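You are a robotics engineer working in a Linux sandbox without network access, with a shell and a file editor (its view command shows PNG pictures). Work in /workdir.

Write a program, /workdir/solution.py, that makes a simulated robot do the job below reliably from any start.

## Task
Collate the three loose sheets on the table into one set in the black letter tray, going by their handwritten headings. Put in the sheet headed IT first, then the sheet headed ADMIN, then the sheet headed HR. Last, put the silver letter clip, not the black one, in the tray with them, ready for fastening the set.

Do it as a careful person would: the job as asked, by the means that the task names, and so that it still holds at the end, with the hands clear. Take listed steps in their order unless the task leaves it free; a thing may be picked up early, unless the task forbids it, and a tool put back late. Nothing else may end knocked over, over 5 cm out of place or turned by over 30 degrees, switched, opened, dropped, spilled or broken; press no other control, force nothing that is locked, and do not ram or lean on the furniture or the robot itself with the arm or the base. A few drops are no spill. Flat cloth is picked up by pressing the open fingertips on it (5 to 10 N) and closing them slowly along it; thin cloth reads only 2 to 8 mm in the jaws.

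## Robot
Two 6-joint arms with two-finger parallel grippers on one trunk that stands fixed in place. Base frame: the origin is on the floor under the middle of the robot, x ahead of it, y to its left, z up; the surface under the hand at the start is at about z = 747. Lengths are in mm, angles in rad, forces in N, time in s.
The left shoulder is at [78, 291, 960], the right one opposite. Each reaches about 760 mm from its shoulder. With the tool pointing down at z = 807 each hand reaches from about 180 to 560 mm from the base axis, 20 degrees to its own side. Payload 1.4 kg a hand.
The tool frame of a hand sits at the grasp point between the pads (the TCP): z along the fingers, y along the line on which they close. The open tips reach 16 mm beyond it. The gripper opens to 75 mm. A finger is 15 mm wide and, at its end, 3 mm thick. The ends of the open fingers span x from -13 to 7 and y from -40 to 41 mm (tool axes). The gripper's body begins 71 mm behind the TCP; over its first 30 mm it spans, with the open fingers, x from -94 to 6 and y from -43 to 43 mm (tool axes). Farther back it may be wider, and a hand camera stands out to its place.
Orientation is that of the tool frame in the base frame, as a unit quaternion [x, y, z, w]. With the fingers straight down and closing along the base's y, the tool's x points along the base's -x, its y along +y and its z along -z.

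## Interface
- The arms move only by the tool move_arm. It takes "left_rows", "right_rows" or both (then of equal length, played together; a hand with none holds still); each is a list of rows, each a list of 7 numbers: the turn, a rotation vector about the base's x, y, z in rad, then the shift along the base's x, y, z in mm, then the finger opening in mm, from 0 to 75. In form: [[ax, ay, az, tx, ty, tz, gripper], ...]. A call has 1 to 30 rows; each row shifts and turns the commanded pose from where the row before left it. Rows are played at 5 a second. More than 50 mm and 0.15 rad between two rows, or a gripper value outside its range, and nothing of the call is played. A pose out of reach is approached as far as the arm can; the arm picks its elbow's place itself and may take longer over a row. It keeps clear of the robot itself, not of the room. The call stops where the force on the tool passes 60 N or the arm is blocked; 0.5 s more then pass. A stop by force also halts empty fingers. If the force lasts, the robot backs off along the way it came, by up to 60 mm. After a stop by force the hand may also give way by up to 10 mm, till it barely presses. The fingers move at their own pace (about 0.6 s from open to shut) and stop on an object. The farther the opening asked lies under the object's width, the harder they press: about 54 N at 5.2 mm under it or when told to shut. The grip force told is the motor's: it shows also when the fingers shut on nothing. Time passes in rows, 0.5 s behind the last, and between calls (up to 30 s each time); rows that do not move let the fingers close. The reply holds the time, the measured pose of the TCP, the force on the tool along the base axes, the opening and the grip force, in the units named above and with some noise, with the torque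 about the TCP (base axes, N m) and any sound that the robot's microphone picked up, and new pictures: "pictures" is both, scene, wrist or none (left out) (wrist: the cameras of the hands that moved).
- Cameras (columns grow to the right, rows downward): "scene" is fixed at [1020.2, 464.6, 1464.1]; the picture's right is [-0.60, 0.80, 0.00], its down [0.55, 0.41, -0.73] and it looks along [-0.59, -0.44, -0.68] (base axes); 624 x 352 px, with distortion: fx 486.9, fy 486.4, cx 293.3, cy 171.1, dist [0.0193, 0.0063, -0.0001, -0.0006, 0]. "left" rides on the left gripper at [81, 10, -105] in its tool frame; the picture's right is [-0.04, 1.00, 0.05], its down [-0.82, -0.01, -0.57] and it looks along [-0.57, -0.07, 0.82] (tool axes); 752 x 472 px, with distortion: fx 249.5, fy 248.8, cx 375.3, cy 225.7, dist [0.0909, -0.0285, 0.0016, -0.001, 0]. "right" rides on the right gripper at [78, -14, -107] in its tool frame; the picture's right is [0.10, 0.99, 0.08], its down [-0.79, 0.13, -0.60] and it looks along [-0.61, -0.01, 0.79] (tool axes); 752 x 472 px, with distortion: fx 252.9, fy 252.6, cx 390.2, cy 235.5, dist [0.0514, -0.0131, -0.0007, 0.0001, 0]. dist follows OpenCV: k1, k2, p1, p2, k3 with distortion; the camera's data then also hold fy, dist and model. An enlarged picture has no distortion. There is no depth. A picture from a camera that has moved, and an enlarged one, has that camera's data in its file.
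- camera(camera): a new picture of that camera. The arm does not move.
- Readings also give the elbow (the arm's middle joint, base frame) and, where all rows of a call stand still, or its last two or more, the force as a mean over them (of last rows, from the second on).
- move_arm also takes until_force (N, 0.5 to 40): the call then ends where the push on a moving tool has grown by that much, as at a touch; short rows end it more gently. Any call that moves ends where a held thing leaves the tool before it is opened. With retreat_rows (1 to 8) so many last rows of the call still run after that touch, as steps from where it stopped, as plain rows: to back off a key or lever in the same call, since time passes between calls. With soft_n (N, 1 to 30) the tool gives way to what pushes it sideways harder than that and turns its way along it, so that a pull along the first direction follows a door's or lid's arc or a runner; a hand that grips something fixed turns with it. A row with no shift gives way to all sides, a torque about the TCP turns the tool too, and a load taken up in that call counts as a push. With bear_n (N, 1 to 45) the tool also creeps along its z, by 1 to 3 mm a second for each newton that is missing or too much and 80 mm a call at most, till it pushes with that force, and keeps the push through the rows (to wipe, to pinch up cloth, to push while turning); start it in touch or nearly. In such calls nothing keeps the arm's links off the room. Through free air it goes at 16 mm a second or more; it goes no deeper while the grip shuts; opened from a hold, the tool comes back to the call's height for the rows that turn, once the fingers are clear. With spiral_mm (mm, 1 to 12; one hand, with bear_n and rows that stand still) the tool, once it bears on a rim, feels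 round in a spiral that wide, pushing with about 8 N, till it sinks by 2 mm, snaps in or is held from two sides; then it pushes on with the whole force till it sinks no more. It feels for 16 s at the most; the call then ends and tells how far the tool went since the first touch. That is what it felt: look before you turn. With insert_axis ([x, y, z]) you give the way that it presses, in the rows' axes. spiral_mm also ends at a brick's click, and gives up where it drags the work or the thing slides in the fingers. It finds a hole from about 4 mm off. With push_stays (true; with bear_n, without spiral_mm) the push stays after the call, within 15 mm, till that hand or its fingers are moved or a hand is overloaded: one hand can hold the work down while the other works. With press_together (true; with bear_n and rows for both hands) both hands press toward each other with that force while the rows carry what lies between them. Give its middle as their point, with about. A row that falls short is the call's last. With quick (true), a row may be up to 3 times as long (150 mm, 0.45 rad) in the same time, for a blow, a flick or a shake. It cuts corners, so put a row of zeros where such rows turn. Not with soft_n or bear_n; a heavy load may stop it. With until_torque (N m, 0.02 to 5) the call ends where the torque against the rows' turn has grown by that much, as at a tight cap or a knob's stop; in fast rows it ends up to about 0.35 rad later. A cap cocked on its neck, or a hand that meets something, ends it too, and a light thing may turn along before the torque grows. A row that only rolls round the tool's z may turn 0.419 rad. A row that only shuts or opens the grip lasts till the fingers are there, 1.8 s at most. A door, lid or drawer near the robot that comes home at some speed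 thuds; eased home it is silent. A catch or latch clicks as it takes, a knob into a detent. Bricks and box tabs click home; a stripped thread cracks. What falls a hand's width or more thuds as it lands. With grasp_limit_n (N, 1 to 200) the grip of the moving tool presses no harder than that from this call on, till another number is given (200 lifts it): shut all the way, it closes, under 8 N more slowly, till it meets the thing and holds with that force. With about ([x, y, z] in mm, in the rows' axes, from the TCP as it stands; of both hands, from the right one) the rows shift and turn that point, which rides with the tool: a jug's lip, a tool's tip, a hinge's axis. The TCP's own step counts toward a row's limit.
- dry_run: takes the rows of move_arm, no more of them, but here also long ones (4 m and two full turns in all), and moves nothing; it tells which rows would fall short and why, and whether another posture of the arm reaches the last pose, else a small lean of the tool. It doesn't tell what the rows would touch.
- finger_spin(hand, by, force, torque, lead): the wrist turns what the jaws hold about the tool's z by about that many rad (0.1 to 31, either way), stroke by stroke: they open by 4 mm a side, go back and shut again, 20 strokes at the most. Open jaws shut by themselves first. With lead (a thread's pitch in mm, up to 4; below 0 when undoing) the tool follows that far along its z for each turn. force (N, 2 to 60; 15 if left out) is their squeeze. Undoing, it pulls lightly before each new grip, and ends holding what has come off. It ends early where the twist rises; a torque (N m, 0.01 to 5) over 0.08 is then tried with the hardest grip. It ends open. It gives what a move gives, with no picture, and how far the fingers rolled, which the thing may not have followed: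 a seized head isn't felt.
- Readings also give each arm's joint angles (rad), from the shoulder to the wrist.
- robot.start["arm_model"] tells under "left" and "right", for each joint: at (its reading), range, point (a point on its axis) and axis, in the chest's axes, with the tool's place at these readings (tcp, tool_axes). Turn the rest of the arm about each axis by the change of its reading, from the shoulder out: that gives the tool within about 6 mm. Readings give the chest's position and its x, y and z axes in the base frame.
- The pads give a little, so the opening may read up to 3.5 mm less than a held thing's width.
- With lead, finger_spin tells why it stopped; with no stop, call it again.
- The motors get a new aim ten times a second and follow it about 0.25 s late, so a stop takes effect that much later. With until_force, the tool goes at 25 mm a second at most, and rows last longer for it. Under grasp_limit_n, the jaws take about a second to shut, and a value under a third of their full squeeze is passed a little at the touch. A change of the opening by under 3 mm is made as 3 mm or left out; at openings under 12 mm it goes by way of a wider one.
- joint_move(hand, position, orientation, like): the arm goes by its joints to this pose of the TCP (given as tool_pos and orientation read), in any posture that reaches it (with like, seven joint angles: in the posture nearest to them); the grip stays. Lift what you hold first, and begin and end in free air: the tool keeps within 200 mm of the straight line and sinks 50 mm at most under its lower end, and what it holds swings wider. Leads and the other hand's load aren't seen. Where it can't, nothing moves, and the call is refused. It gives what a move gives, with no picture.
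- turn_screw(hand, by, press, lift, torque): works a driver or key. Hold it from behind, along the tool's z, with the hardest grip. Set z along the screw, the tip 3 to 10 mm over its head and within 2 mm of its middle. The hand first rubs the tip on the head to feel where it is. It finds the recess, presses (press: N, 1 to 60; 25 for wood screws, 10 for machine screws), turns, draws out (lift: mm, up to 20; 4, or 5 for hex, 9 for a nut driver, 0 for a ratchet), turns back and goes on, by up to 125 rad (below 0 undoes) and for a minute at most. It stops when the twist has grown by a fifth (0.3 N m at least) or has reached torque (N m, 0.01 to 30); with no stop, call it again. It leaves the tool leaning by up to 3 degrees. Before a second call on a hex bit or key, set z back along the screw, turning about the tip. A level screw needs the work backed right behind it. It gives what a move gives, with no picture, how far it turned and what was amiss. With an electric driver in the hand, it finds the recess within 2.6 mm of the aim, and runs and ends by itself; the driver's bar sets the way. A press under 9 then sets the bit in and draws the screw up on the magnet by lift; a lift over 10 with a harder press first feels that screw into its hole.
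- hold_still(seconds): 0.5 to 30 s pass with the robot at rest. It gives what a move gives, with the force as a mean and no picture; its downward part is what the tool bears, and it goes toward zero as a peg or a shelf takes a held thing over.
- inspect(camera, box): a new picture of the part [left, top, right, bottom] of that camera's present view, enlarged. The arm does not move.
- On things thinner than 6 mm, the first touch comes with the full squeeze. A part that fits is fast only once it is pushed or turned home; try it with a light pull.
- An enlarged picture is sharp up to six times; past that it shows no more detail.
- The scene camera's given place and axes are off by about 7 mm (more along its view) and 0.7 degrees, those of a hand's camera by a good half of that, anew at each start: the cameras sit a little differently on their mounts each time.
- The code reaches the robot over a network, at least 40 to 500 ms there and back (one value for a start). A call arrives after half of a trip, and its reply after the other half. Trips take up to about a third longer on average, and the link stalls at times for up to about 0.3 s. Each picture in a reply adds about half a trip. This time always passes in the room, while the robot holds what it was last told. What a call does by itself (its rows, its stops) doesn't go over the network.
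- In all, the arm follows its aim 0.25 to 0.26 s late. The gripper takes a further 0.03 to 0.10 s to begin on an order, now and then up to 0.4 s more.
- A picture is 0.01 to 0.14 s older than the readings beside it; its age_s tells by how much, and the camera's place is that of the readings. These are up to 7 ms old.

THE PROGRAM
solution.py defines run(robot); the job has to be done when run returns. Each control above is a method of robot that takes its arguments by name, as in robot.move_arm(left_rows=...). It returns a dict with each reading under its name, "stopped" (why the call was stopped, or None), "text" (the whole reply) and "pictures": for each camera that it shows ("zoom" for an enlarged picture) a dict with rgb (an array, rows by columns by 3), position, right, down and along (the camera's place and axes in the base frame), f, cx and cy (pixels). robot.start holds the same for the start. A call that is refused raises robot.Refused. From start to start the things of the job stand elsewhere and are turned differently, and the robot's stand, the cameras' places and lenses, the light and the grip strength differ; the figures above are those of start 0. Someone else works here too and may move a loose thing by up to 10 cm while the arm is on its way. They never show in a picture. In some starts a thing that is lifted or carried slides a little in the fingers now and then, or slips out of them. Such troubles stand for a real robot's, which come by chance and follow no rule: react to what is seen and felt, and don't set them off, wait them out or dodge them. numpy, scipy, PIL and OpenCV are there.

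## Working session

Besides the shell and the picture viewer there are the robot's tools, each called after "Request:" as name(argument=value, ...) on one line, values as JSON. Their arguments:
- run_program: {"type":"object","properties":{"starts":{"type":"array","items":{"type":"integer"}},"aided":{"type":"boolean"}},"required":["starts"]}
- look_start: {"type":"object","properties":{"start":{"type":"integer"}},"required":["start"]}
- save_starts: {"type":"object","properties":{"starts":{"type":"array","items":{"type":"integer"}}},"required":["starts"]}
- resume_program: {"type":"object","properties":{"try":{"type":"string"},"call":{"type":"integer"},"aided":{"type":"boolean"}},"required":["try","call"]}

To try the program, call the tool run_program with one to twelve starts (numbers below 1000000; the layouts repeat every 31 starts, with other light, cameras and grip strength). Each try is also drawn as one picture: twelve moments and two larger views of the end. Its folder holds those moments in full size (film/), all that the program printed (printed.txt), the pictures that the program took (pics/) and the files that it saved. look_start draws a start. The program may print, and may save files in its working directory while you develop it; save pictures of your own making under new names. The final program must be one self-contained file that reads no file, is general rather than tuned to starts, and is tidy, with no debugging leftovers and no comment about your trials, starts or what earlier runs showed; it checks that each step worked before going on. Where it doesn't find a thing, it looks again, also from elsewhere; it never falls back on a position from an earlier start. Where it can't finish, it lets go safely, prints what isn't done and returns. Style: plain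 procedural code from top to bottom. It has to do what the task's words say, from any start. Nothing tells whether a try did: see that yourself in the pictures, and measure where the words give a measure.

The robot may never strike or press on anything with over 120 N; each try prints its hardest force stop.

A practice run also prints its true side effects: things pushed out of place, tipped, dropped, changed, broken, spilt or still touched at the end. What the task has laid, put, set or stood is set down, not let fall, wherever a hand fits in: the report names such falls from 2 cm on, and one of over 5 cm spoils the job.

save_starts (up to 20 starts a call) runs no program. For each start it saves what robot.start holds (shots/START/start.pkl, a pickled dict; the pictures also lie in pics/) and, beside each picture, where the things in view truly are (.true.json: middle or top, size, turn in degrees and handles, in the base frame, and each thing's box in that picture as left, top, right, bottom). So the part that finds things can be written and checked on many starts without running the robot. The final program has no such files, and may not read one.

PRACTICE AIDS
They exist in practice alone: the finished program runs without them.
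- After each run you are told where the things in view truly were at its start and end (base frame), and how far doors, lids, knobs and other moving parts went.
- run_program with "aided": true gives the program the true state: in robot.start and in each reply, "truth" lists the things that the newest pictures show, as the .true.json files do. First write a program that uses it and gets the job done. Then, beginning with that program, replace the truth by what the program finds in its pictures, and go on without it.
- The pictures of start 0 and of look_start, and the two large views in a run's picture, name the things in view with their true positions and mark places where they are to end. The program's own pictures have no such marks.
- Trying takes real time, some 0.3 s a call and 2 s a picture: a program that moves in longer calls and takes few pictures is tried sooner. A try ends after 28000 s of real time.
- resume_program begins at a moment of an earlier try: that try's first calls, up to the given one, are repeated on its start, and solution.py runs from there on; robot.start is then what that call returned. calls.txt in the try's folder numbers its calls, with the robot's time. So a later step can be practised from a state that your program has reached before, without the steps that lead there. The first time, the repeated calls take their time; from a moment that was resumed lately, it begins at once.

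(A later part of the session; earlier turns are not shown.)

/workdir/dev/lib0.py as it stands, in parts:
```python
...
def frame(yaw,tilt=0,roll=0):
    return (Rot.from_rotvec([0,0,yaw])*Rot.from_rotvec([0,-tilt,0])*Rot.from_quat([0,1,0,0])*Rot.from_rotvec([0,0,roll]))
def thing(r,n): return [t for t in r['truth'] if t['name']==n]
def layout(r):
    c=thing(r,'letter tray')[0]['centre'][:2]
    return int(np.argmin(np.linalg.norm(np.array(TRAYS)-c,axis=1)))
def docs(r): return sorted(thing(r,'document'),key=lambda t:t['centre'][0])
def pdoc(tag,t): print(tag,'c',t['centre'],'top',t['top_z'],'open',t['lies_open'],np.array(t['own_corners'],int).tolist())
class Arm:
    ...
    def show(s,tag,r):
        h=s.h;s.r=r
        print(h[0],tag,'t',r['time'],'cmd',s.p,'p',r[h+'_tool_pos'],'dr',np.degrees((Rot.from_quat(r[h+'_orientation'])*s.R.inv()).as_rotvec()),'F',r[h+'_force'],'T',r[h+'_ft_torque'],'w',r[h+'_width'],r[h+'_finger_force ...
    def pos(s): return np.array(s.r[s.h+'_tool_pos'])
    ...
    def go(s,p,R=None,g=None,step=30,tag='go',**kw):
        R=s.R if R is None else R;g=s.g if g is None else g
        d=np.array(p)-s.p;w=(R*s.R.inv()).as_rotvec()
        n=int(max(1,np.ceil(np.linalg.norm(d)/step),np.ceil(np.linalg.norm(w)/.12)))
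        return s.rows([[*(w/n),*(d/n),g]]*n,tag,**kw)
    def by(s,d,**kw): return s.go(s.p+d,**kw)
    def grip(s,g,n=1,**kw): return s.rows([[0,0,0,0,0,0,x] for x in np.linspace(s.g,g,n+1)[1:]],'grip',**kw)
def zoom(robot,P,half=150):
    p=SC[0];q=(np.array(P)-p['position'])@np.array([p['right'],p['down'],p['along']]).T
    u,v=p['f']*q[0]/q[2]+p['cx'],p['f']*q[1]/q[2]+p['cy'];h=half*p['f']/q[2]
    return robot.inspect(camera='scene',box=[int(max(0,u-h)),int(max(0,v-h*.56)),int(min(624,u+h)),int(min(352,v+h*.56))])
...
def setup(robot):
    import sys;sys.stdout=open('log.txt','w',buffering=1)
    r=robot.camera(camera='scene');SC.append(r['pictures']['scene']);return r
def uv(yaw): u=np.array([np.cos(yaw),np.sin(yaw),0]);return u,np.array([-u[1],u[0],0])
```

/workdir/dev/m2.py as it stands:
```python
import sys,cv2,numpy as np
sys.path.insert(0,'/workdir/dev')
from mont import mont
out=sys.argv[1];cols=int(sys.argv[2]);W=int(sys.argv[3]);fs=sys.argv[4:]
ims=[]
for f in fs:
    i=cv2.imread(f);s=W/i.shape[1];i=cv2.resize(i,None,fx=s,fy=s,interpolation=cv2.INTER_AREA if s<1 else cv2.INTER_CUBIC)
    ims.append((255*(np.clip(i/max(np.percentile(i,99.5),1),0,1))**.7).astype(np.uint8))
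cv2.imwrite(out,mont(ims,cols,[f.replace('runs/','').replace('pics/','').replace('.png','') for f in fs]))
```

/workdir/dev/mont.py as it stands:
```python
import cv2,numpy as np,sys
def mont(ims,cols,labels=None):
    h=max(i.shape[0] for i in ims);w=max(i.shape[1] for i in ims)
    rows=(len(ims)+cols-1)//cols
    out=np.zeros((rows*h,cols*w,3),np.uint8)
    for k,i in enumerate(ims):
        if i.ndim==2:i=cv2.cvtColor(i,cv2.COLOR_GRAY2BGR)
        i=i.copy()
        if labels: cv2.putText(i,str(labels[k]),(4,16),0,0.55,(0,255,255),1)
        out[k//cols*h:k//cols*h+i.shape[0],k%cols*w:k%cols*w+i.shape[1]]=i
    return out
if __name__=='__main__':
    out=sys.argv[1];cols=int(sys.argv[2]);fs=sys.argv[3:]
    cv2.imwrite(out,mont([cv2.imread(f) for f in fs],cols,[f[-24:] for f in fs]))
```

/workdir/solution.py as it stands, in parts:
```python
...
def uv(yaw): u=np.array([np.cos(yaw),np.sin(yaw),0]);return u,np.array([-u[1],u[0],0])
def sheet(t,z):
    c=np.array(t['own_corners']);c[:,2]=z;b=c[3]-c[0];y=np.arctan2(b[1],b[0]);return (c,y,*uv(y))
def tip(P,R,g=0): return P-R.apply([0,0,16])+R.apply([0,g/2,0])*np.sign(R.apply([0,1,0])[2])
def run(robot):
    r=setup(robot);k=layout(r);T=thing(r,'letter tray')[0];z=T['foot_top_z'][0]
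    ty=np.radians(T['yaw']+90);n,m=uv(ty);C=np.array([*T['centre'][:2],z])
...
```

Request:
run_program(starts=[0,3,25,13,15], aided=true)

```text
start 0: the program ran to its end; ended at 54 s after 39 calls; force stops 0; side effects: none; picture: runs/007_start0/film.png
truly, at the start (base frame, mm): document middle [304.0, 268.0, 748.0], its own corners [[125.0, 301.0, 749.0], [213.0, 110.0, 750.0], [483.0, 235.0, 747.0], [394.0, 425.0, 753.0]], 100% lying open; tray top [503.0, 83.0, 751.0], turned -49.0 degrees; document middle [695.0, -108.0, 748.0], its own corners [[533.0, -191.0, 749.0], [718.0, -288.0, 747.0], [857.0, -26.0, 748.0], [671.0, 72.0, 747.0]], 100% lying open; document middle [754.0, -70.0, 748.0], its own corners [[582.0, -131.0, 747.0], [754.0, -252.0, 749.0], [925.0, -9.0, 750.0], [754.0, 112.0, 751.0]], 100% lying open; letter clip middle [537.0, 353.0, 755.0], turned 109.0 degrees; letter tray middle [503.0, 83.0, 777.0], turned -49.0 degrees; silver clip jaw middle [544.0, 355.0, 760.0], turned to -0.0 degrees (shut 0.0, open 30.0)
truly, at the end (base frame, mm): document middle [304.0, 268.0, 748.0], its own corners [[125.0, 301.0, 749.0], [213.0, 110.0, 750.0], [483.0, 235.0, 747.0], [394.0, 425.0, 753.0]], 100% lying open; tray top [478.0, 45.0, 751.0], turned -54.0 degrees; document middle [607.0, -204.0, 748.0], its own corners [[447.0, -290.0, 749.0], [635.0, -384.0, 747.0], [767.0, -118.0, 748.0], [579.0, -24.0, 747.0]], 100% lying open; document middle [754.0, -70.0, 748.0], its own corners [[582.0, -131.0, 747.0], [754.0, -252.0, 749.0], [925.0, -9.0, 750.0], [754.0, 112.0, 751.0]], 100% lying open; letter clip middle [537.0, 353.0, 755.0], turned 109.0 degrees; letter tray middle [478.0, 45.0, 777.0], turned -54.0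 degrees; silver clip jaw middle [544.0, 355.0, 760.0], turned to -0.0 degrees (shut 0.0, open 30.0)
truly, parts that move: silver clip jaw turns from 0 (shut) to 30 (open) degrees: -0 at the start, -0 to -0 on the way, -0 at the end; punch pins slides from 0 (shut) to 8 (open) mm: -0 at the start, -0 to -0 on the way, -0 at the end; punch lever turns from 0 (shut) to 30 (open) degrees: -0 at the start, -0 to -0 on the way, -0 at the end

start 3: the program ran to its end; ended at 62 s after 39 calls; force stops 0; side effects: in tray was pushed out of place; picture: runs/007_start3/film.png
truly, at the start (base frame, mm): document middle [303.0, 236.0, 758.0], its own corners [[123.0, 261.0, 759.0], [219.0, 74.0, 759.0], [483.0, 210.0, 757.0], [386.0, 397.0, 763.0]], 100% lying open; tray top [509.0, 59.0, 761.0], turned -47.0 degrees; document middle [707.0, -120.0, 758.0], its own corners [[549.0, -210.0, 759.0], [739.0, -299.0, 757.0], [865.0, -31.0, 758.0], [676.0, 59.0, 761.0]], 100% lying open; document middle [766.0, -83.0, 757.0], its own corners [[598.0, -151.0, 757.0], [774.0, -265.0, 759.0], [935.0, -16.0, 760.0], [759.0, 98.0, 761.0]], 100% lying open; letter clip middle [514.0, 383.0, 765.0], turned 63.0 degrees; silver clip jaw middle [520.0, 379.0, 770.0], turned to -0.0 degrees (shut 0.0, open 30.0); letter tray middle [509.0, 59.0, 788.0], turned -47.0 degrees
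truly, at the end (base frame, mm): document middle [234.0, 385.0, 758.0], its own corners [[53.0, 380.0, 759.0], [179.0, 212.0, 759.0], [416.0, 391.0, 757.0], [290.0, 558.0, 763.0]], 100% lying open; tray top [495.0, 297.0, 761.0], turned -54.0 degrees; document middle [692.0, 73.0, 758.0], its own corners [[598.0, -82.0, 759.0], [808.0, -67.0, 758.0], [786.0, 229.0, 757.0], [577.0, 214.0, 761.0]], 100% lying open; document middle [767.0, -82.0, 757.0], its own corners [[599.0, -151.0, 758.0], [776.0, -263.0, 759.0], [935.0, -13.0, 760.0], [758.0, 100.0, 758.0]], 100% lying open; letter clip middle [488.0, 476.0, 765.0], turned 37.0 degrees; letter tray middle [495.0, 297.0, 788.0], turned -54.0 degrees; silver clip jaw middle [492.0, 470.0, 770.0], turned to -0.0 degrees (shut 0.0, open 30.0)
truly, parts that move: silver clip jaw turns from 0 (shut) to 30 (open) degrees: -0 at the start, -0 to -0 on the way, -0 at the end; punch pins slides from 0 (shut) to 8 (open) mm: -0 at the start, -0 to -0 on the way, -0 at the end; punch lever turns from 0 (shut) to 30 (open) degrees: -0 at the start, -0 to -0 on the way, -0 at the end; clear key slides from 0 (shut) to 2 (open) mm: -0 at the start, -0 to -0 on the way, -0 at the end

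start 25: the program ran to its end; ended at 51 s after 39 calls; force stops 0; side effects: none; picture: runs/007_start25/film.png
truly, at the start (base frame, mm): document middle [323.0, 259.0, 744.0], its own corners [[146.0, 300.0, 745.0], [225.0, 106.0, 746.0], [500.0, 219.0, 748.0], [420.0, 413.0, 749.0]], 100% lying open; tray top [516.0, 66.0, 747.0], turned -51.0 degrees; document middle [704.0, -128.0, 744.0], its own corners [[542.0, -210.0, 745.0], [727.0, -309.0, 743.0], [866.0, -47.0, 744.0], [681.0, 52.0, 749.0]], 100% lying open; document middle [761.0, -97.0, 744.0], its own corners [[587.0, -151.0, 743.0], [754.0, -278.0, 745.0], [934.0, -43.0, 747.0], [768.0, 85.0, 747.0]], 100% lying open; letter clip middle [506.0, 444.0, 751.0], turned 59.0 degrees; letter tray middle [516.0, 66.0, 778.0], turned -51.0 degrees; silver clip jaw middle [512.0, 440.0, 756.0], turned to -0.0 degrees (shut 0.0, open 30.0)
truly, at the end (base frame, mm): document middle [325.0, 257.0, 744.0], its own corners [[149.0, 303.0, 745.0], [223.0, 107.0, 746.0], [501.0, 212.0, 748.0], [427.0, 408.0, 749.0]], 100% lying open; tray top [484.0, 32.0, 747.0], turned -51.0 degrees; document middle [624.0, -202.0, 744.0], its own corners [[463.0, -285.0, 745.0], [649.0, -382.0, 743.0], [786.0, -119.0, 744.0], [600.0, -22.0, 749.0]], 100% lying open; document middle [761.0, -97.0, 744.0], its own corners [[587.0, -151.0, 743.0], [754.0, -279.0, 745.0], [934.0, -43.0, 746.0], [767.0, 85.0, 747.0]], 100% lying open; letter clip middle [506.0, 444.0, 751.0], turned 59.0 degrees; letter tray middle [484.0, 32.0, 778.0], turned -51.0 degrees; silver clip jaw middle [512.0, 440.0, 756.0], turned to -0.0 degrees (shut 0.0, open 30.0)
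truly, parts that move: silver clip jaw turns from 0 (shut) to 30 (open) degrees: -0 at the start, -0 to -0 on the way, -0 at the end; punch lever turns from 0 (shut) to 30 (open) degrees: -0 at the start, -0 to -0 on the way, -0 at the end; punch pins slides from 0 (shut) to 8 (open) mm: -0 at the start, -0 to -0 on the way, -0 at the end

start 13: the program ran to its end; ended at 16 s after 15 calls; force stops 0; side effects: none; picture: runs/007_start13/film.png
truly, at the start (base frame, mm): document middle [290.0, 302.0, 754.0], its own corners [[109.0, 319.0, 756.0], [213.0, 137.0, 756.0], [471.0, 284.0, 754.0], [367.0, 466.0, 760.0]], 100% lying open; tray top [504.0, 134.0, 758.0], turned -44.0 degrees; document middle [711.0, -40.0, 755.0], its own corners [[557.0, -137.0, 755.0], [751.0, -218.0, 754.0], [866.0, 56.0, 755.0], [672.0, 137.0, 754.0]], 100% lying open; document middle [767.0, 3.0, 754.0], its own corners [[602.0, -72.0, 754.0], [783.0, -178.0, 756.0], [933.0, 79.0, 757.0], [752.0, 184.0, 758.0]], 100% lying open; letter clip middle [536.0, 541.0, 762.0], turned 164.0 degrees; letter tray middle [504.0, 134.0, 784.0], turned -44.0 degrees; silver clip jaw middle [538.0, 548.0, 767.0], turned to -0.0 degrees (shut 0.0, open 30.0)
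truly, at the end (base frame, mm): document middle [290.0, 302.0, 754.0], its own corners [[109.0, 319.0, 756.0], [213.0, 137.0, 756.0], [471.0, 284.0, 754.0], [367.0, 466.0, 760.0]], 100% lying open; tray top [504.0, 134.0, 758.0], turned -44.0 degrees; document middle [711.0, -40.0, 755.0], its own corners [[557.0, -137.0, 755.0], [751.0, -218.0, 754.0], [866.0, 56.0, 755.0], [672.0, 137.0, 754.0]], 100% lying open; document middle [767.0, 3.0, 754.0], its own corners [[602.0, -72.0, 754.0], [783.0, -178.0, 756.0], [933.0, 79.0, 757.0], [752.0, 184.0, 758.0]], 100% lying open; letter clip middle [536.0, 541.0, 762.0], turned 164.0 degrees; silver clip jaw middle [538.0, 548.0, 767.0], turned to -0.0 degrees (shut 0.0, open 30.0); letter tray middle [504.0, 134.0, 784.0], turned -44.0 degrees
truly, parts that move: silver clip jaw turns from 0 (shut) to 30 (open) degrees: -0 at the start, -0 to -0 on the way, -0 at the end

start 15: the program ran to its end; ended at 24 s after 15 calls; force stops 0; side effects: none; picture: runs/007_start15/film.png
truly, at the start (base frame, mm): document middle [287.0, 274.0, 741.0], its own corners [[105.0, 281.0, 742.0], [219.0, 105.0, 742.0], [468.0, 267.0, 745.0], [354.0, 443.0, 746.0]], 100% lying open; tray top [509.0, 122.0, 744.0], turned -41.0 degrees; document middle [728.0, -41.0, 741.0], its own corners [[582.0, -148.0, 742.0], [781.0, -215.0, 740.0], [875.0, 67.0, 741.0], [676.0, 133.0, 746.0]], 100% lying open; document middle [780.0, 9.0, 740.0], its own corners [[620.0, -77.0, 740.0], [808.0, -171.0, 742.0], [940.0, 95.0, 743.0], [753.0, 188.0, 744.0]], 100% lying open; letter clip middle [554.0, 477.0, 748.0], turned 35.0 degrees; letter tray middle [509.0, 122.0, 774.0], turned -41.0 degrees; silver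 clip jaw middle [558.0, 471.0, 753.0], turned to -0.0 degrees (shut 0.0, open 30.0)
truly, at the end (base frame, mm): document middle [283.0, 254.0, 741.0], its own corners [[101.0, 245.0, 742.0], [231.0, 80.0, 742.0], [464.0, 264.0, 744.0], [334.0, 428.0, 746.0]], 100% lying open; tray top [509.0, 122.0, 744.0], turned -41.0 degrees; document middle [728.0, -41.0, 741.0], its own corners [[582.0, -148.0, 742.0], [781.0, -215.0, 740.0], [875.0, 67.0, 741.0], [676.0, 133.0, 746.0]], 100% lying open; document middle [780.0, 9.0, 740.0], its own corners [[620.0, -77.0, 740.0], [808.0, -171.0, 742.0], [940.0, 95.0, 743.0], [753.0, 188.0, 744.0]], 100% lying open; letter clip middle [554.0, 477.0, 748.0], turned 35.0 degrees; silver clip jaw middle [558.0, 471.0, 753.0], turned to -0.0 degrees (shut 0.0, open 30.0); letter tray middle [509.0, 122.0, 774.0], turned -41.0 degrees
truly, parts that move: silver clip jaw turns from 0 (shut) to 30 (open) degrees: -0 at the start, -0 to -0 on the way, -0 at the end
```

```bash
cd /workdir; cut -c1-210 runs/007_start0/log.txt; for s in 13 15; do cat runs/007_start$s/log.txt | tail -10| cut -c1-190; done; rm v/a.png; python3 dev/m2.py v/a.png 4 440 $(for s in 13 15; do ls runs/007_start$s/pics/*_left.png | grep -v 000_ | sed -n '1,3p;5p'; done)
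```

```text
## start c [695.0, -108.0, 748.0] top 749.0 open 1.0 [[533, -191, 749], [718, -288, 747], [857, -26, 748], [671, 72, 747]]
## start c [754.0, -70.0, 748.0] top 751.0 open 1.0 [[582, -131, 747], [754, -252, 749], [925, -9, 750], [754, 112, 751]]
l go t 2.5 cmd [ 300.  400. 1000.] p [297.7, 401.6, 999.3] dr [0.8 0.2 0.1] F [-1.2, -2.2, -1.1] T [0.08, 0.0, 0.08] w 75.0 0.0 
r go t 4.9 cmd [ 430. -250.  950.] p [429.6, -250.8, 954.4] dr [-0.2 -0.7 -0.3] F [-1.9, 0.9, 0.9] T [-0.04, 0.07, -0.1] w 0.0 40.1 
r go t 7.0 cmd [ 602.2 -198.6  848.7] p [600.1, -199.0, 850.7] dr [-0.7  0.1  0. ] F [-7.6, 0.1, 1.8] T [-0.1, 0.08, 0.01] w 0.0 40.7 
r go t 8.2 cmd [ 602.2 -198.6  778.7] p [604.3, -198.4, 783.0] dr [-0.6 -0.5  0.1] F [-1.6, -1.0, 1.9] T [-0.05, 0.12, -0.02] w 0.0 40.4 
r go t 10.0 cmd [ 602.2 -198.6  768.5] p [601.3, -199.0, 768.5] dr [-0.5  0.1  0. ] F [3.2, 0.6, -2.8] T [-0.01, 0.03, -0.04] w 0.0 40.1 stopped in row 6 (right hand): the force on the tool changed by as muc
r grip t 11.2 cmd [ 602.2 -198.6  771.6] p [606.8, -196.4, 771.6] dr [-0.3 -0.5  0.1] F [-4.6, -0.1, 1.7] T [-0.01, -0.01, 0.01] w 0.0 40.3 
r go t 15.3 cmd [ 482.  -316.3  763.8] p [533.8, -292.5, 763.8] dr [ 1.8 -6.6  2.3] F [3.2, 1.1, 2.4] T [0.03, 0.0, 0.06] w 0.0 40.2 
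## dragged c [621.0, -190.0, 748.0] top 749.0 open 1.0 [[469, -290, 749], [665, -367, 747], [772, -90, 748], [577, -14, 747]]
## dragged c [754.0, -70.0, 748.0] top 751.0 open 1.0 [[582, -131, 747], [754, -252, 749], [925, -9, 750], [754, 112, 751]]
r go t 16.5 cmd [ 482.  -316.3  803.8] p [509.3, -297.4, 772.5] dr [1.2 0.4 0.6] F [1.3, 0.0, -3.0] T [0.09, -0.04, 0.02] w 0.0 39.9 
r go t 18.1 cmd [ 587.1 -251.5  783.7] p [618.4, -238.0, 766.4] dr [ 0.2 -1.3  0.2] F [-7.2, 0.0, 3.9] T [-0.03, -0.05, 0.07] w 0.0 39.9 
r go t 19.7 cmd [ 587.1 -251.5  768.1] p [626.5, -238.3, 768.1] dr [ 0.6 -3.4  0.2] F [-0.5, -0.2, -1.1] T [0.02, -0.06, 0.04] w 0.0 39.5 stopped in row 5 (right hand): the force on the tool changed by as muc
r grip t 21.0 cmd [ 587.1 -251.5  768. ] p [629.8, -237.5, 768.0] dr [ 0.4 -3.6  0.2] F [-7.4, -0.5, 2.8] T [0.02, -0.06, 0.0] w 0.0 39.9 
r go t 23.6 cmd [ 514.9 -314.2  766.5] p [587.6, -292.7, 766.5] dr [ 0.4 -7.5  1.4] F [3.4, 0.4, 0.7] T [0.02, 0.06, 0.15] w 0.0 40.2 
r go t 24.6 cmd [ 514.9 -314.2  826.5] p [570.0, -296.9, 802.2] dr [ 0.  -2.2  0.7] F [0.9, 1.3, -3.7] T [0.08, -0.11, 0.02] w 0.0 40.1 
## dragged2 c [592.0, -240.0, 748.0] top 749.0 open 1.0 [[430, -322, 748], [615, -421, 747], [755, -159, 748], [569, -60, 747]]
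## dragged2 c [754.0, -70.0, 748.0] top 751.0 open 1.0 [[582, -131, 748], [754, -252, 749], [925, -9, 750], [754, 112, 751]]
r go t 27.9 cmd [ 494.4 -424.5  827. ] p [554.1, -411.6, 813.8] dr [ 0.8 -2.2  0.1] F [-5.5, 3.7, 2.7] T [-0.05, 0.0, -0.02] w 36.0 0.1 
r go t 29.1 cmd [ 500.9 -412.2  756.3] p [556.5, -409.4, 771.4] dr [ 4.8 -1.5 -1.8] F [-6.7, -3.4, 8.1] T [-0.14, 0.11, 0.07] w 35.5 0.0 
r go t 31.2 cmd [ 529.  -359.2  756.3] p [590.4, -376.4, 772.4] dr [ 5.4 -4.3 -2.8] F [1.7, -12.3, 4.8] T [-0.08, 0.18, 0.02] w 35.5 0.0 
r go t 32.5 cmd [ 529.  -359.2  759.3] p [590.7, -345.0, 757.3] dr [ 3.  -3.   0.3] F [-3.4, 1.6, 3.4] T [0.01, 0.05, -0.01] w 0.0 41.5 
r grip t 33.5 cmd [ 529.  -359.2  759.3] p [590.7, -345.0, 757.3] dr [ 3.  -3.   0.3] F [-2.1, 2.0, 4.7] T [-0.04, 0.03, -0.01] w 0.0 41.1 
## gripped c [604.0, -200.0, 748.0] top 749.0 open 1.0 [[451, -297, 749], [645, -377, 747], [758, -102, 748], [564, -23, 747]]
## gripped c [754.0, -70.0, 748.0] top 751.0 open 1.0 [[582, -131, 748], [754, -252, 749], [925, -9, 750], [754, 112, 751]]
r go t 35.6 cmd [ 529.  -359.2  879.3] p [582.0, -341.6, 853.1] dr [ 3.2 -1.4  0.5] F [-0.3, 0.6, -0.2] T [0.06, -0.15, 0.03] w 0.0 41.9 
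## lift1 c [603.0, -198.0, 748.0] top 749.0 open 1.0 [[447, -293, 749], [640, -376, 747], [758, -104, 748], [566, -20, 747]]
## lift1 c [754.0, -70.0, 748.0] top 751.0 open 1.0 [[582, -131, 747], [754, -252, 749], [925, -9, 750], [754, 112, 751]]
r go t 37.7 cmd [ 529.  -359.2 1029.3] p [583.0, -342.2, 979.5] dr [ 2.6 -2.7  0.5] F [-5.2, 2.0, 0.9] T [0.03, -0.1, 0.03] w 0.0 41.7 
## lift2 c [603.0, -198.0, 748.0] top 749.0 open 1.0 [[447, -293, 749], [640, -376, 747], [758, -104, 748], [566, -20, 747]]
## lift2 c [754.0, -70.0, 748.0] top 751.0 open 1.0 [[582, -131, 747], [754, -252, 749], [925, -9, 750], [754, 112, 751]]
r go t 39.3 cmd [ 529.  -359.2 1029.3] p [586.6, -342.6, 969.8] dr [-3.1  1.2 -0.1] F [5.6, -4.4, -0.6] T [-0.03, 0.05, -0.07] w 0.0 41.3 
## level c [603.0, -198.0, 748.0] top 749.0 open 1.0 [[447, -293, 749], [640, -376, 747], [758, -104, 748], [566, -20, 747]]
## level c [754.0, -70.0, 748.0] top 751.0 open 1.0 [[582, -131, 747], [754, -252, 749], [925, -9, 750], [754, 112, 751]]
r go t 44.1 cmd [ 397.3   -8.8 1027. ] p [455.8, 4.5, 965.7] dr [-2.6  2.1 -0.2] F [1.6, -0.9, -0.5] T [0.01, 0.1, 0.06] w 0.0 41.7 
## over c [603.0, -198.0, 748.0] top 749.0 open 1.0 [[447, -293, 749], [640, -376, 747], [758, -104, 748], [566, -20, 747]]
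## over c [754.0, -70.0, 748.0] top 751.0 open 1.0 [[582, -131, 747], [754, -252, 749], [925, -9, 750], [754, 112, 751]]
r go t 46.7 cmd [397.3  -8.8 897. ] p [452.8, 5.4, 845.4] dr [-1.6  1.5 -0. ] F [-2.2, -2.2, 0.5] T [0.04, -0.12, 0.0] w 0.0 41.5 
## down c [603.0, -198.0, 748.0] top 749.0 open 1.0 [[447, -293, 749], [640, -376, 747], [758, -104, 748], [566, -20, 747]]
## down c [754.0, -70.0, 748.0] top 751.0 open 1.0 [[582, -131, 747], [754, -252, 749], [925, -9, 750], [754, 112, 751]]
r go t 49.1 cmd [397.3  -8.8 777. ] p [494.7, 29.7, 821.6] dr [  7.  -15.8   0.8] F [-2.8, -2.0, 17.5] T [-1.49, 0.31, -0.28] w 0.0 41.6 
## down c [604.0, -199.0, 748.0] top 750.0 open 1.0 [[447, -290, 749], [638, -378, 747], [761, -108, 748], [570, -20, 747]]
## down c [754.0, -70.0, 748.0] top 751.0 open 1.0 [[582, -131, 747], [754, -252, 749], [925, -9, 750], [754, 112, 751]]
r grip t 50.6 cmd [397.3  -8.8 777. ] p [494.8, 30.1, 820.4] dr [  7.2 -16.5   0.7] F [-2.1, -2.6, 15.6] T [-1.26, 0.14, -0.07] w 18.2 0.1 
r go t 52.4 cmd [359.6 -41.7 802. ] p [451.4, -4.6, 817.4] dr [  4.7 -13.4   0.5] F [1.9, 2.6, 7.4] T [-0.98, 0.13, 0.08] w 18.5 0.0 
r go t 53.8 cmd [337.  -61.3 902. ] p [393.8, -45.1, 845.7] dr [-2.5  1.1  0.3] F [3.4, 3.0, -4.3] T [0.03, -0.16, -0.01] w 19.5 0.1 
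## end c [607.0, -204.0, 748.0] top 750.0 open 1.0 [[447, -290, 749], [635, -384, 747], [767, -118, 748], [579, -24, 747]]
## end c [754.0, -70.0, 748.0] top 751.0 open 1.0 [[582, -131, 747], [754, -252, 749], [925, -9, 750], [754, 112, 751]]
l go t 5.9 cmd [345.  488.4 800.3] p [345.1, 488.0, 806.3] dr [-0.   0.3 -0.2] F [-1.0, -2.5, 1.0] T [-0.06, 0.09, 0.03] w 30.4 0.1 
l go t 7.1 cmd [345.  488.4 801.7] p [345.4, 487.6, 801.7] dr [-0.   0.3 -0.2] F [0.6, 0.0, -0.9] T [-0.01, 0.01, 0.01] w 30.4 0.0 stopped in row 3 (left hand): the force on the tool changed
l grip t 8.4 cmd [345.  488.4 796.8] p [347.4, 483.8, 796.8] dr [-0.   0.4  0. ] F [0.9, -1.2, 0.5] T [0.03, 0.12, -0.02] w 30.4 0.1 
l go t 10.1 cmd [357.4 466.7 790.4] p [361.6, 456.0, 790.4] dr [-0.4  0.7 -0.1] F [0.8, 4.4, -1.1] T [0.02, 0.06, -0.07] w 30.4 0.1 
## in1 c [290.0, 302.0, 754.0] top 760.0 open 1.0 [[109, 319, 756], [213, 137, 756], [471, 284, 754], [367, 466, 760]]
l go t 12.2 cmd [369.8 445.  786.9] p [377.1, 429.6, 786.9] dr [-0.2  0.8  0. ] F [0.5, 2.9, -1.3] T [0.02, 0.07, -0.06] w 30.4 0.1 
## in2 c [290.0, 302.0, 754.0] top 760.0 open 1.0 [[109, 319, 756], [213, 137, 756], [471, 284, 754], [367, 466, 760]]
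l grip t 13.9 cmd [369.8 445.  786.9] p [377.8, 428.8, 786.9] dr [-0.2  0.7 -0.1] F [0.0, 1.8, -2.1] T [0.07, -0.04, -0.03] w 0.0 37.3 
l go t 15.7 cmd [369.8 445.  886.9] p [379.7, 429.8, 886.0] dr [-0.4  0.8 -0.1] F [-0.5, -1.5, -1.9] T [0.07, -0.07, -0.01] w 0.0 38.1 
## lift c [290.0, 302.0, 754.0] top 760.0 open 1.0 [[109, 319, 756], [213, 137, 756], [471, 284, 754], [367, 466, 760]]
l go t 7.7 cmd [287.1 435.7 786.3] p [286.9, 437.3, 788.0] dr [ 0.7  0.2 -0.2] F [-0.2, -3.1, 3.0] T [-0.01, 0.09, -0.02] w 30.0 0.0 
l go t 10.8 cmd [287.1 435.7 763.7] p [285.6, 435.8, 763.7] dr [-0.1  0.6 -0. ] F [0.4, 0.6, 0.0] T [-0.02, 0.04, 0.02] w 30.0 0.0 stopped in row 11 (left hand): the force on the tool change
l grip t 12.4 cmd [287.1 435.7 763.5] p [286.7, 435.5, 763.5] dr [-0.3  0.8  0.1] F [-2.5, 3.5, 1.1] T [0.05, 0.09, -0.02] w 30.0 0.0 
l go t 14.6 cmd [300.8 414.8 763.2] p [299.9, 420.5, 763.2] dr [0.3 0.2 0.5] F [-1.5, 5.2, 0.7] T [0.11, 0.01, -0.07] w 30.0 0.1 
## in1 c [287.0, 274.0, 741.0] top 746.0 open 1.0 [[105, 281, 742], [219, 105, 742], [468, 267, 745], [354, 443, 746]]
l go t 18.2 cmd [314.4 393.8 763.4] p [311.3, 399.9, 763.4] dr [ 0.2  0.4 -0. ] F [-0.1, 4.9, -3.6] T [0.09, 0.05, -0.03] w 30.0 0.1 
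## in2 c [294.0, 255.0, 752.0] top 790.0 open 1.0 [[115, 260, 742], [230, 86, 749], [466, 261, 744], [362, 422, 754]]
l grip t 21.0 cmd [314.4 393.8 763.4] p [310.7, 396.5, 762.5] dr [ 0.2  0.7 -0. ] F [-0.5, 1.1, 0.5] T [0.04, 0.01, -0.02] w 0.0 42.7 
l go t 23.2 cmd [314.4 393.8 863.4] p [310.3, 395.1, 860.2] dr [-0.4  0.8  0.1] F [0.4, 0.2, -1.4] T [0.05, 0.03, 0.05] w 0.0 42.8 
## lift c [283.0, 254.0, 741.0] top 746.0 open 1.0 [[101, 245, 742], [231, 80, 742], [464, 264, 744], [334, 428, 746]]
```

View /workdir/v/a.png

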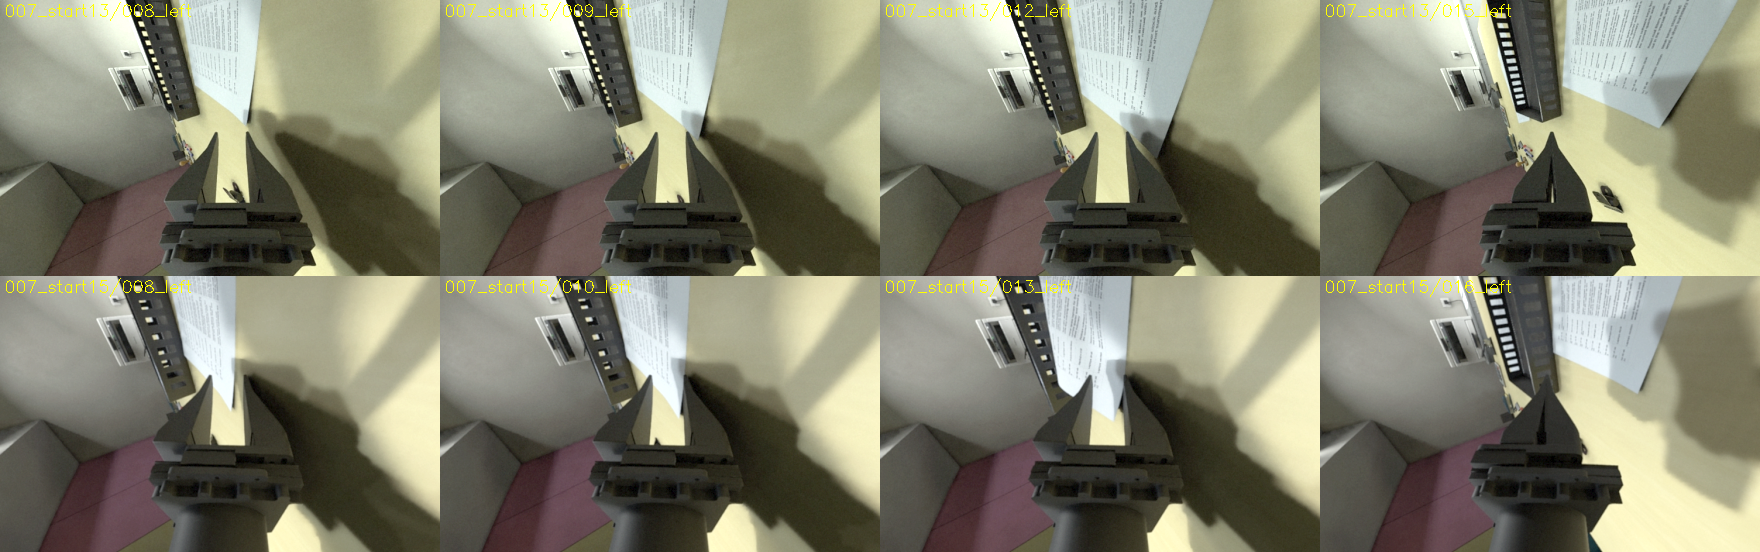

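```bash
cd /workdir; python3 - <<'E'
s=open('dev/lib0.py').read()
i=s.index("        print(h[0],tag");j=s.index("\n",i)
s=s[:i]+"        print(h[0],tag,s.p.round().astype(int),'e',r[h+'_tool_pos']-s.p,'dr',np.degrees((Rot.from_quat(r[h+'_orientation'])*s.R.inv()).as_rotvec()),'F',np.round(r[h+'_force']).astype(int),'w',r[h+'_width'],r[h+'_finger_force'],(r['stopped'] or '')[:70])"+s[j:]
s+='''
def sheet(t,z):
    c=np.array(t['own_corners']);c[:,2]=z;b=c[3]-c[0];y=np.arctan2(b[1],b[0]);return (c,y,*uv(y))
def tip(P,R,g=0): return P-R.apply([0,0,16])+R.apply([0,g/2+3,0])*np.sign(R.apply([0,1,0])[2])
'''
open('dev/lib0.py','w').write(s)
E
cat dev/lib0.py - > solution.py <<'E'
def run(robot):
    r=setup(robot);k=layout(r);T=thing(r,'letter tray')[0];z=T['foot_top_z'][0]
    ty=np.radians(T['yaw']+90);n,m=uv(ty);C=np.array([*T['centre'][:2],z])
    def look(tag):
        r=robot.camera(camera='scene')
        pdoc('## '+tag,docs(r)[1 if k in(0,25) else 0])
        return r
    look('start')
    if k in(0,25):
        a=Arm(robot,'right');l=Arm(robot,'left');l.go([300,400,1000],frame(.3))
        c,y,u,v=sheet(docs(r)[1],z);P=c[0]+u*65-v*60;az=np.arctan2(P[1]+300,P[0]-60)
        R,g=(frame(az+.4,.75,1.57),0) if k==0 else (frame(az+.2,.55),50)
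        a.go([430,-250,950],frame(az,.4,.7 if k==0 else 0),g);Q=tip(P,R) if k==0 else P-R.apply([0,0,16])
        a.go(Q+Z*90,R);a.go(Q+Z*10)
        for i in range(5): a.by(-Z*5)
        W=Rot.from_rotvec([0,0,ty-y]);D=-((P-C)@n+282-20)*n-m*10
        a.go(a.p+D,W*R,step=10,pictures='wrist');r=look('dragged')
        for i in range(4): a.by(Z*8)
        a.by(Z*60,pictures='wrist');r=look('dragged2')
        c,y,u,v=sheet(docs(r)[1],z);E=(c[0]+c[1])/2;R=frame(y,1.1,1.57)
        a.go(E-u*60+Z*100,R,36);a.go(tip(E-u*40-Z*16,R,36),pictures='wrist');a.go(tip(E+u*20-Z*16,R,36),step=10,pictures='wrist')
        a.go(a.p+Z*3,g=0);a.grip(0,2,pictures='wrist');look('gripped')
        a.by(Z*120,step=20);look('lift1');a.by(Z*150,step=20);look('lift2')
        a.go(a.p,frame(y,1.57,1.57),pictures='wrist');look('level')
        a.go(C-n*140+Z*280,frame(ty,1.57,1.57),step=20,pictures='wrist');look('over')
        a.go(C-n*140+Z*150,frame(ty,1.3,1.57),step=15,pictures='wrist');look('down')
        a.go(C-n*140+Z*30,frame(ty,1.05,1.57),step=15,pictures='wrist');look('down')
        a.grip(20,2);a.by(-n*50+Z*25,step=10);a.by(Z*100-n*30,pictures='wrist');look('end')
    else:
        a=Arm(robot,'left');c,y,u,v=sheet(docs(r)[0],z);E=c[3]-u*(4 if k==13 else 15);R=frame(y-1.57,1.05,-1.57);g=30
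        a.go([330,400,930],frame(.4),g);a.go(tip(E+v*25,R,g)+Z*80,R);a.by(-Z*70)
        for i in range(4): a.by(-Z*5)
        a.grip(g,pictures='wrist')
        a.by(-v*30,step=5,pictures='wrist');zoom(robot,E,100);look('in1')
        a.by(-v*20-u*8,step=5,pictures='wrist');look('in2')
        a.by(-u*40+Z*10,step=5,pictures='wrist');look('in3')
        a.by(-v*8-Z*5,g=0,step=3);a.grip(0,2,pictures='wrist');a.by(Z*100,step=20,pictures='wrist');look('lift')
        a.by(Z*150+u*80,step=20,pictures='wrist');look('lift')
E
```

```text
(no output)
```

Request:
run_program(starts=[0,25,13,15], aided=true)

```text
start 0: the program ran to its end; ended at 50 s after 41 calls; force stops 0; side effects: none; picture: runs/008_start0/film.png
truly, at the start (base frame, mm): document middle [304.0, 268.0, 748.0], its own corners [[125.0, 301.0, 749.0], [213.0, 110.0, 750.0], [483.0, 235.0, 747.0], [394.0, 425.0, 753.0]], 100% lying open; tray top [503.0, 83.0, 751.0], turned -49.0 degrees; document middle [695.0, -108.0, 748.0], its own corners [[533.0, -191.0, 749.0], [718.0, -288.0, 747.0], [857.0, -26.0, 748.0], [671.0, 72.0, 747.0]], 100% lying open; document middle [754.0, -70.0, 748.0], its own corners [[582.0, -131.0, 747.0], [754.0, -252.0, 749.0], [925.0, -9.0, 750.0], [754.0, 112.0, 751.0]], 100% lying open; letter clip middle [537.0, 353.0, 755.0], turned 109.0 degrees; letter tray middle [503.0, 83.0, 777.0], turned -49.0 degrees; silver clip jaw middle [544.0, 355.0, 760.0], turned to -0.0 degrees (shut 0.0, open 30.0)
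truly, at the end (base frame, mm): document middle [304.0, 268.0, 748.0], its own corners [[125.0, 301.0, 749.0], [213.0, 110.0, 750.0], [483.0, 235.0, 747.0], [394.0, 425.0, 753.0]], 100% lying open; tray top [499.0, 80.0, 751.0], turned -49.0 degrees; document middle [436.0, 20.0, 769.0], its own corners [[318.0, 54.0, 754.0], [458.0, -102.0, 752.0], [455.0, -102.0, 751.0], [317.0, 57.0, 753.0]], 46% lying open; document middle [620.0, -183.0, 748.0], its own corners [[452.0, -253.0, 748.0], [630.0, -365.0, 749.0], [788.0, -113.0, 750.0], [611.0, -2.0, 751.0]], 100% lying open; letter clip middle [537.0, 353.0, 755.0], turned 109.0 degrees; letter tray middle [499.0, 80.0, 777.0], turned -49.0 degrees; silver clip jaw middle [544.0, 355.0, 760.0], turned to -0.0 degrees (shut 0.0, open 30.0)
truly, parts that move: silver clip jaw turns from 0 (shut) to 30 (open) degrees: -0 at the start, -0 to -0 on the way, -0 at the end

start 25: the program ran to its end; ended at 48 s after 41 calls; force stops 0; side effects: none; picture: runs/008_start25/film.png
truly, at the start (base frame, mm): document middle [323.0, 259.0, 744.0], its own corners [[146.0, 300.0, 745.0], [225.0, 106.0, 746.0], [500.0, 219.0, 748.0], [420.0, 413.0, 749.0]], 100% lying open; tray top [516.0, 66.0, 747.0], turned -51.0 degrees; document middle [704.0, -128.0, 744.0], its own corners [[542.0, -210.0, 745.0], [727.0, -309.0, 743.0], [866.0, -47.0, 744.0], [681.0, 52.0, 749.0]], 100% lying open; document middle [761.0, -97.0, 744.0], its own corners [[587.0, -151.0, 743.0], [754.0, -278.0, 745.0], [934.0, -43.0, 747.0], [768.0, 85.0, 747.0]], 100% lying open; letter clip middle [506.0, 444.0, 751.0], turned 59.0 degrees; letter tray middle [516.0, 66.0, 778.0], turned -51.0 degrees; silver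 clip jaw middle [512.0, 440.0, 756.0], turned to -0.0 degrees (shut 0.0, open 30.0)
truly, at the end (base frame, mm): document middle [323.0, 259.0, 744.0], its own corners [[146.0, 300.0, 745.0], [225.0, 106.0, 746.0], [500.0, 218.0, 748.0], [421.0, 412.0, 749.0]], 100% lying open; tray top [517.0, 64.0, 747.0], turned -51.0 degrees; document middle [584.0, -224.0, 747.0], its own corners [[422.0, -307.0, 745.0], [607.0, -403.0, 762.0], [746.0, -142.0, 744.0], [560.0, -44.0, 749.0]], 100% lying open; document middle [627.0, -206.0, 744.0], its own corners [[457.0, -269.0, 744.0], [630.0, -388.0, 745.0], [798.0, -143.0, 747.0], [625.0, -25.0, 747.0]], 100% lying open; letter clip middle [506.0, 444.0, 751.0], turned 59.0 degrees; letter tray middle [517.0, 64.0, 778.0], turned -51.0 degrees; silver clip jaw middle [512.0, 440.0, 756.0], turned to -0.0 degrees (shut 0.0, open 30.0)
truly, parts that move: silver clip jaw turns from 0 (shut) to 30 (open) degrees: -0 at the start, -0 to -0 on the way, -0 at the end

start 13: the program ran to its end; ended at 24 s after 23 calls; force stops 0; side effects: it is still touched; picture: runs/008_start13/film.png
truly, at the start (base frame, mm): document middle [290.0, 302.0, 754.0], its own corners [[109.0, 319.0, 756.0], [213.0, 137.0, 756.0], [471.0, 284.0, 754.0], [367.0, 466.0, 760.0]], 100% lying open; tray top [504.0, 134.0, 758.0], turned -44.0 degrees; document middle [711.0, -40.0, 755.0], its own corners [[557.0, -137.0, 755.0], [751.0, -218.0, 754.0], [866.0, 56.0, 755.0], [672.0, 137.0, 754.0]], 100% lying open; document middle [767.0, 3.0, 754.0], its own corners [[602.0, -72.0, 754.0], [783.0, -178.0, 756.0], [933.0, 79.0, 757.0], [752.0, 184.0, 758.0]], 100% lying open; letter clip middle [536.0,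 541.0, 762.0], turned 164.0 degrees; letter tray middle [504.0, 134.0, 784.0], turned -44.0 degrees; silver clip jaw middle [538.0, 548.0, 767.0], turned to -0.0 degrees (shut 0.0, open 30.0)
truly, at the end (base frame, mm): document middle [312.0, 406.0, 856.0], its own corners [[145.0, 461.0, 897.0], [201.0, 327.0, 754.0], [484.0, 370.0, 809.0], [409.0, 480.0, 966.0]], 47% lying open; tray top [504.0, 134.0, 758.0], turned -44.0 degrees; document middle [711.0, -40.0, 755.0], its own corners [[557.0, -137.0, 755.0], [751.0, -218.0, 754.0], [866.0, 56.0, 755.0], [672.0, 137.0, 754.0]], 100% lying open; document middle [767.0, 3.0, 754.0], its own corners [[602.0, -72.0, 754.0], [783.0, -178.0, 756.0], [933.0, 79.0, 757.0], [752.0, 184.0, 758.0]], 100% lying open; letter clip middle [536.0, 541.0, 762.0], turned 164.0 degrees; silver clip jaw middle [538.0, 548.0, 767.0], turned to -0.0 degrees (shut 0.0, open 30.0); letter tray middle [504.0, 134.0, 784.0], turned -44.0 degrees
truly, parts that move: silver clip jaw turns from 0 (shut) to 30 (open) degrees: -0 at the start, -0 to -0 on the way, -0 at the end

start 15: the program ran to its end; ended at 34 s after 23 calls; force stops 0; side effects: it is still touched; picture: runs/008_start15/film.png
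truly, at the start (base frame, mm): document middle [287.0, 274.0, 741.0], its own corners [[105.0, 281.0, 742.0], [219.0, 105.0, 742.0], [468.0, 267.0, 745.0], [354.0, 443.0, 746.0]], 100% lying open; tray top [509.0, 122.0, 744.0], turned -41.0 degrees; document middle [728.0, -41.0, 741.0], its own corners [[582.0, -148.0, 742.0], [781.0, -215.0, 740.0], [875.0, 67.0, 741.0], [676.0, 133.0, 746.0]], 100% lying open; document middle [780.0, 9.0, 740.0], its own corners [[620.0, -77.0, 740.0], [808.0, -171.0, 742.0], [940.0, 95.0, 743.0], [753.0, 188.0, 744.0]], 100% lying open; letter clip middle [554.0, 477.0, 748.0], turned 35.0 degrees; letter tray middle [509.0, 122.0, 774.0], turned -41.0 degrees; silver clip jaw middle [558.0, 471.0, 753.0], turned to -0.0 degrees (shut 0.0, open 30.0)
truly, at the end (base frame, mm): document middle [339.0, 407.0, 897.0], its own corners [[163.0, 437.0, 928.0], [251.0, 400.0, 741.0], [515.0, 367.0, 871.0], [421.0, 475.0, 1015.0]], 26% lying open; tray top [470.0, 181.0, 744.0], turned -36.0 degrees; document middle [691.0, 32.0, 741.0], its own corners [[545.0, -78.0, 741.0], [745.0, -142.0, 740.0], [836.0, 141.0, 740.0], [636.0, 205.0, 746.0]], 100% lying open; document middle [766.0, 34.0, 740.0], its own corners [[604.0, -49.0, 740.0], [790.0, -146.0, 742.0], [927.0, 117.0, 743.0], [742.0, 214.0, 744.0]], 100% lying open; letter clip middle [554.0, 477.0, 748.0], turned 35.0 degrees; silver clip jaw middle [558.0, 471.0, 753.0], turned to -0.0 degrees (shut 0.0, open 30.0); letter tray middle [470.0, 181.0, 774.0], turned -36.0 degrees
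truly, parts that move: silver clip jaw turns from 0 (shut) to 30 (open) degrees: -0 at the start, -0 to -0 on the way, -0 at the end
```

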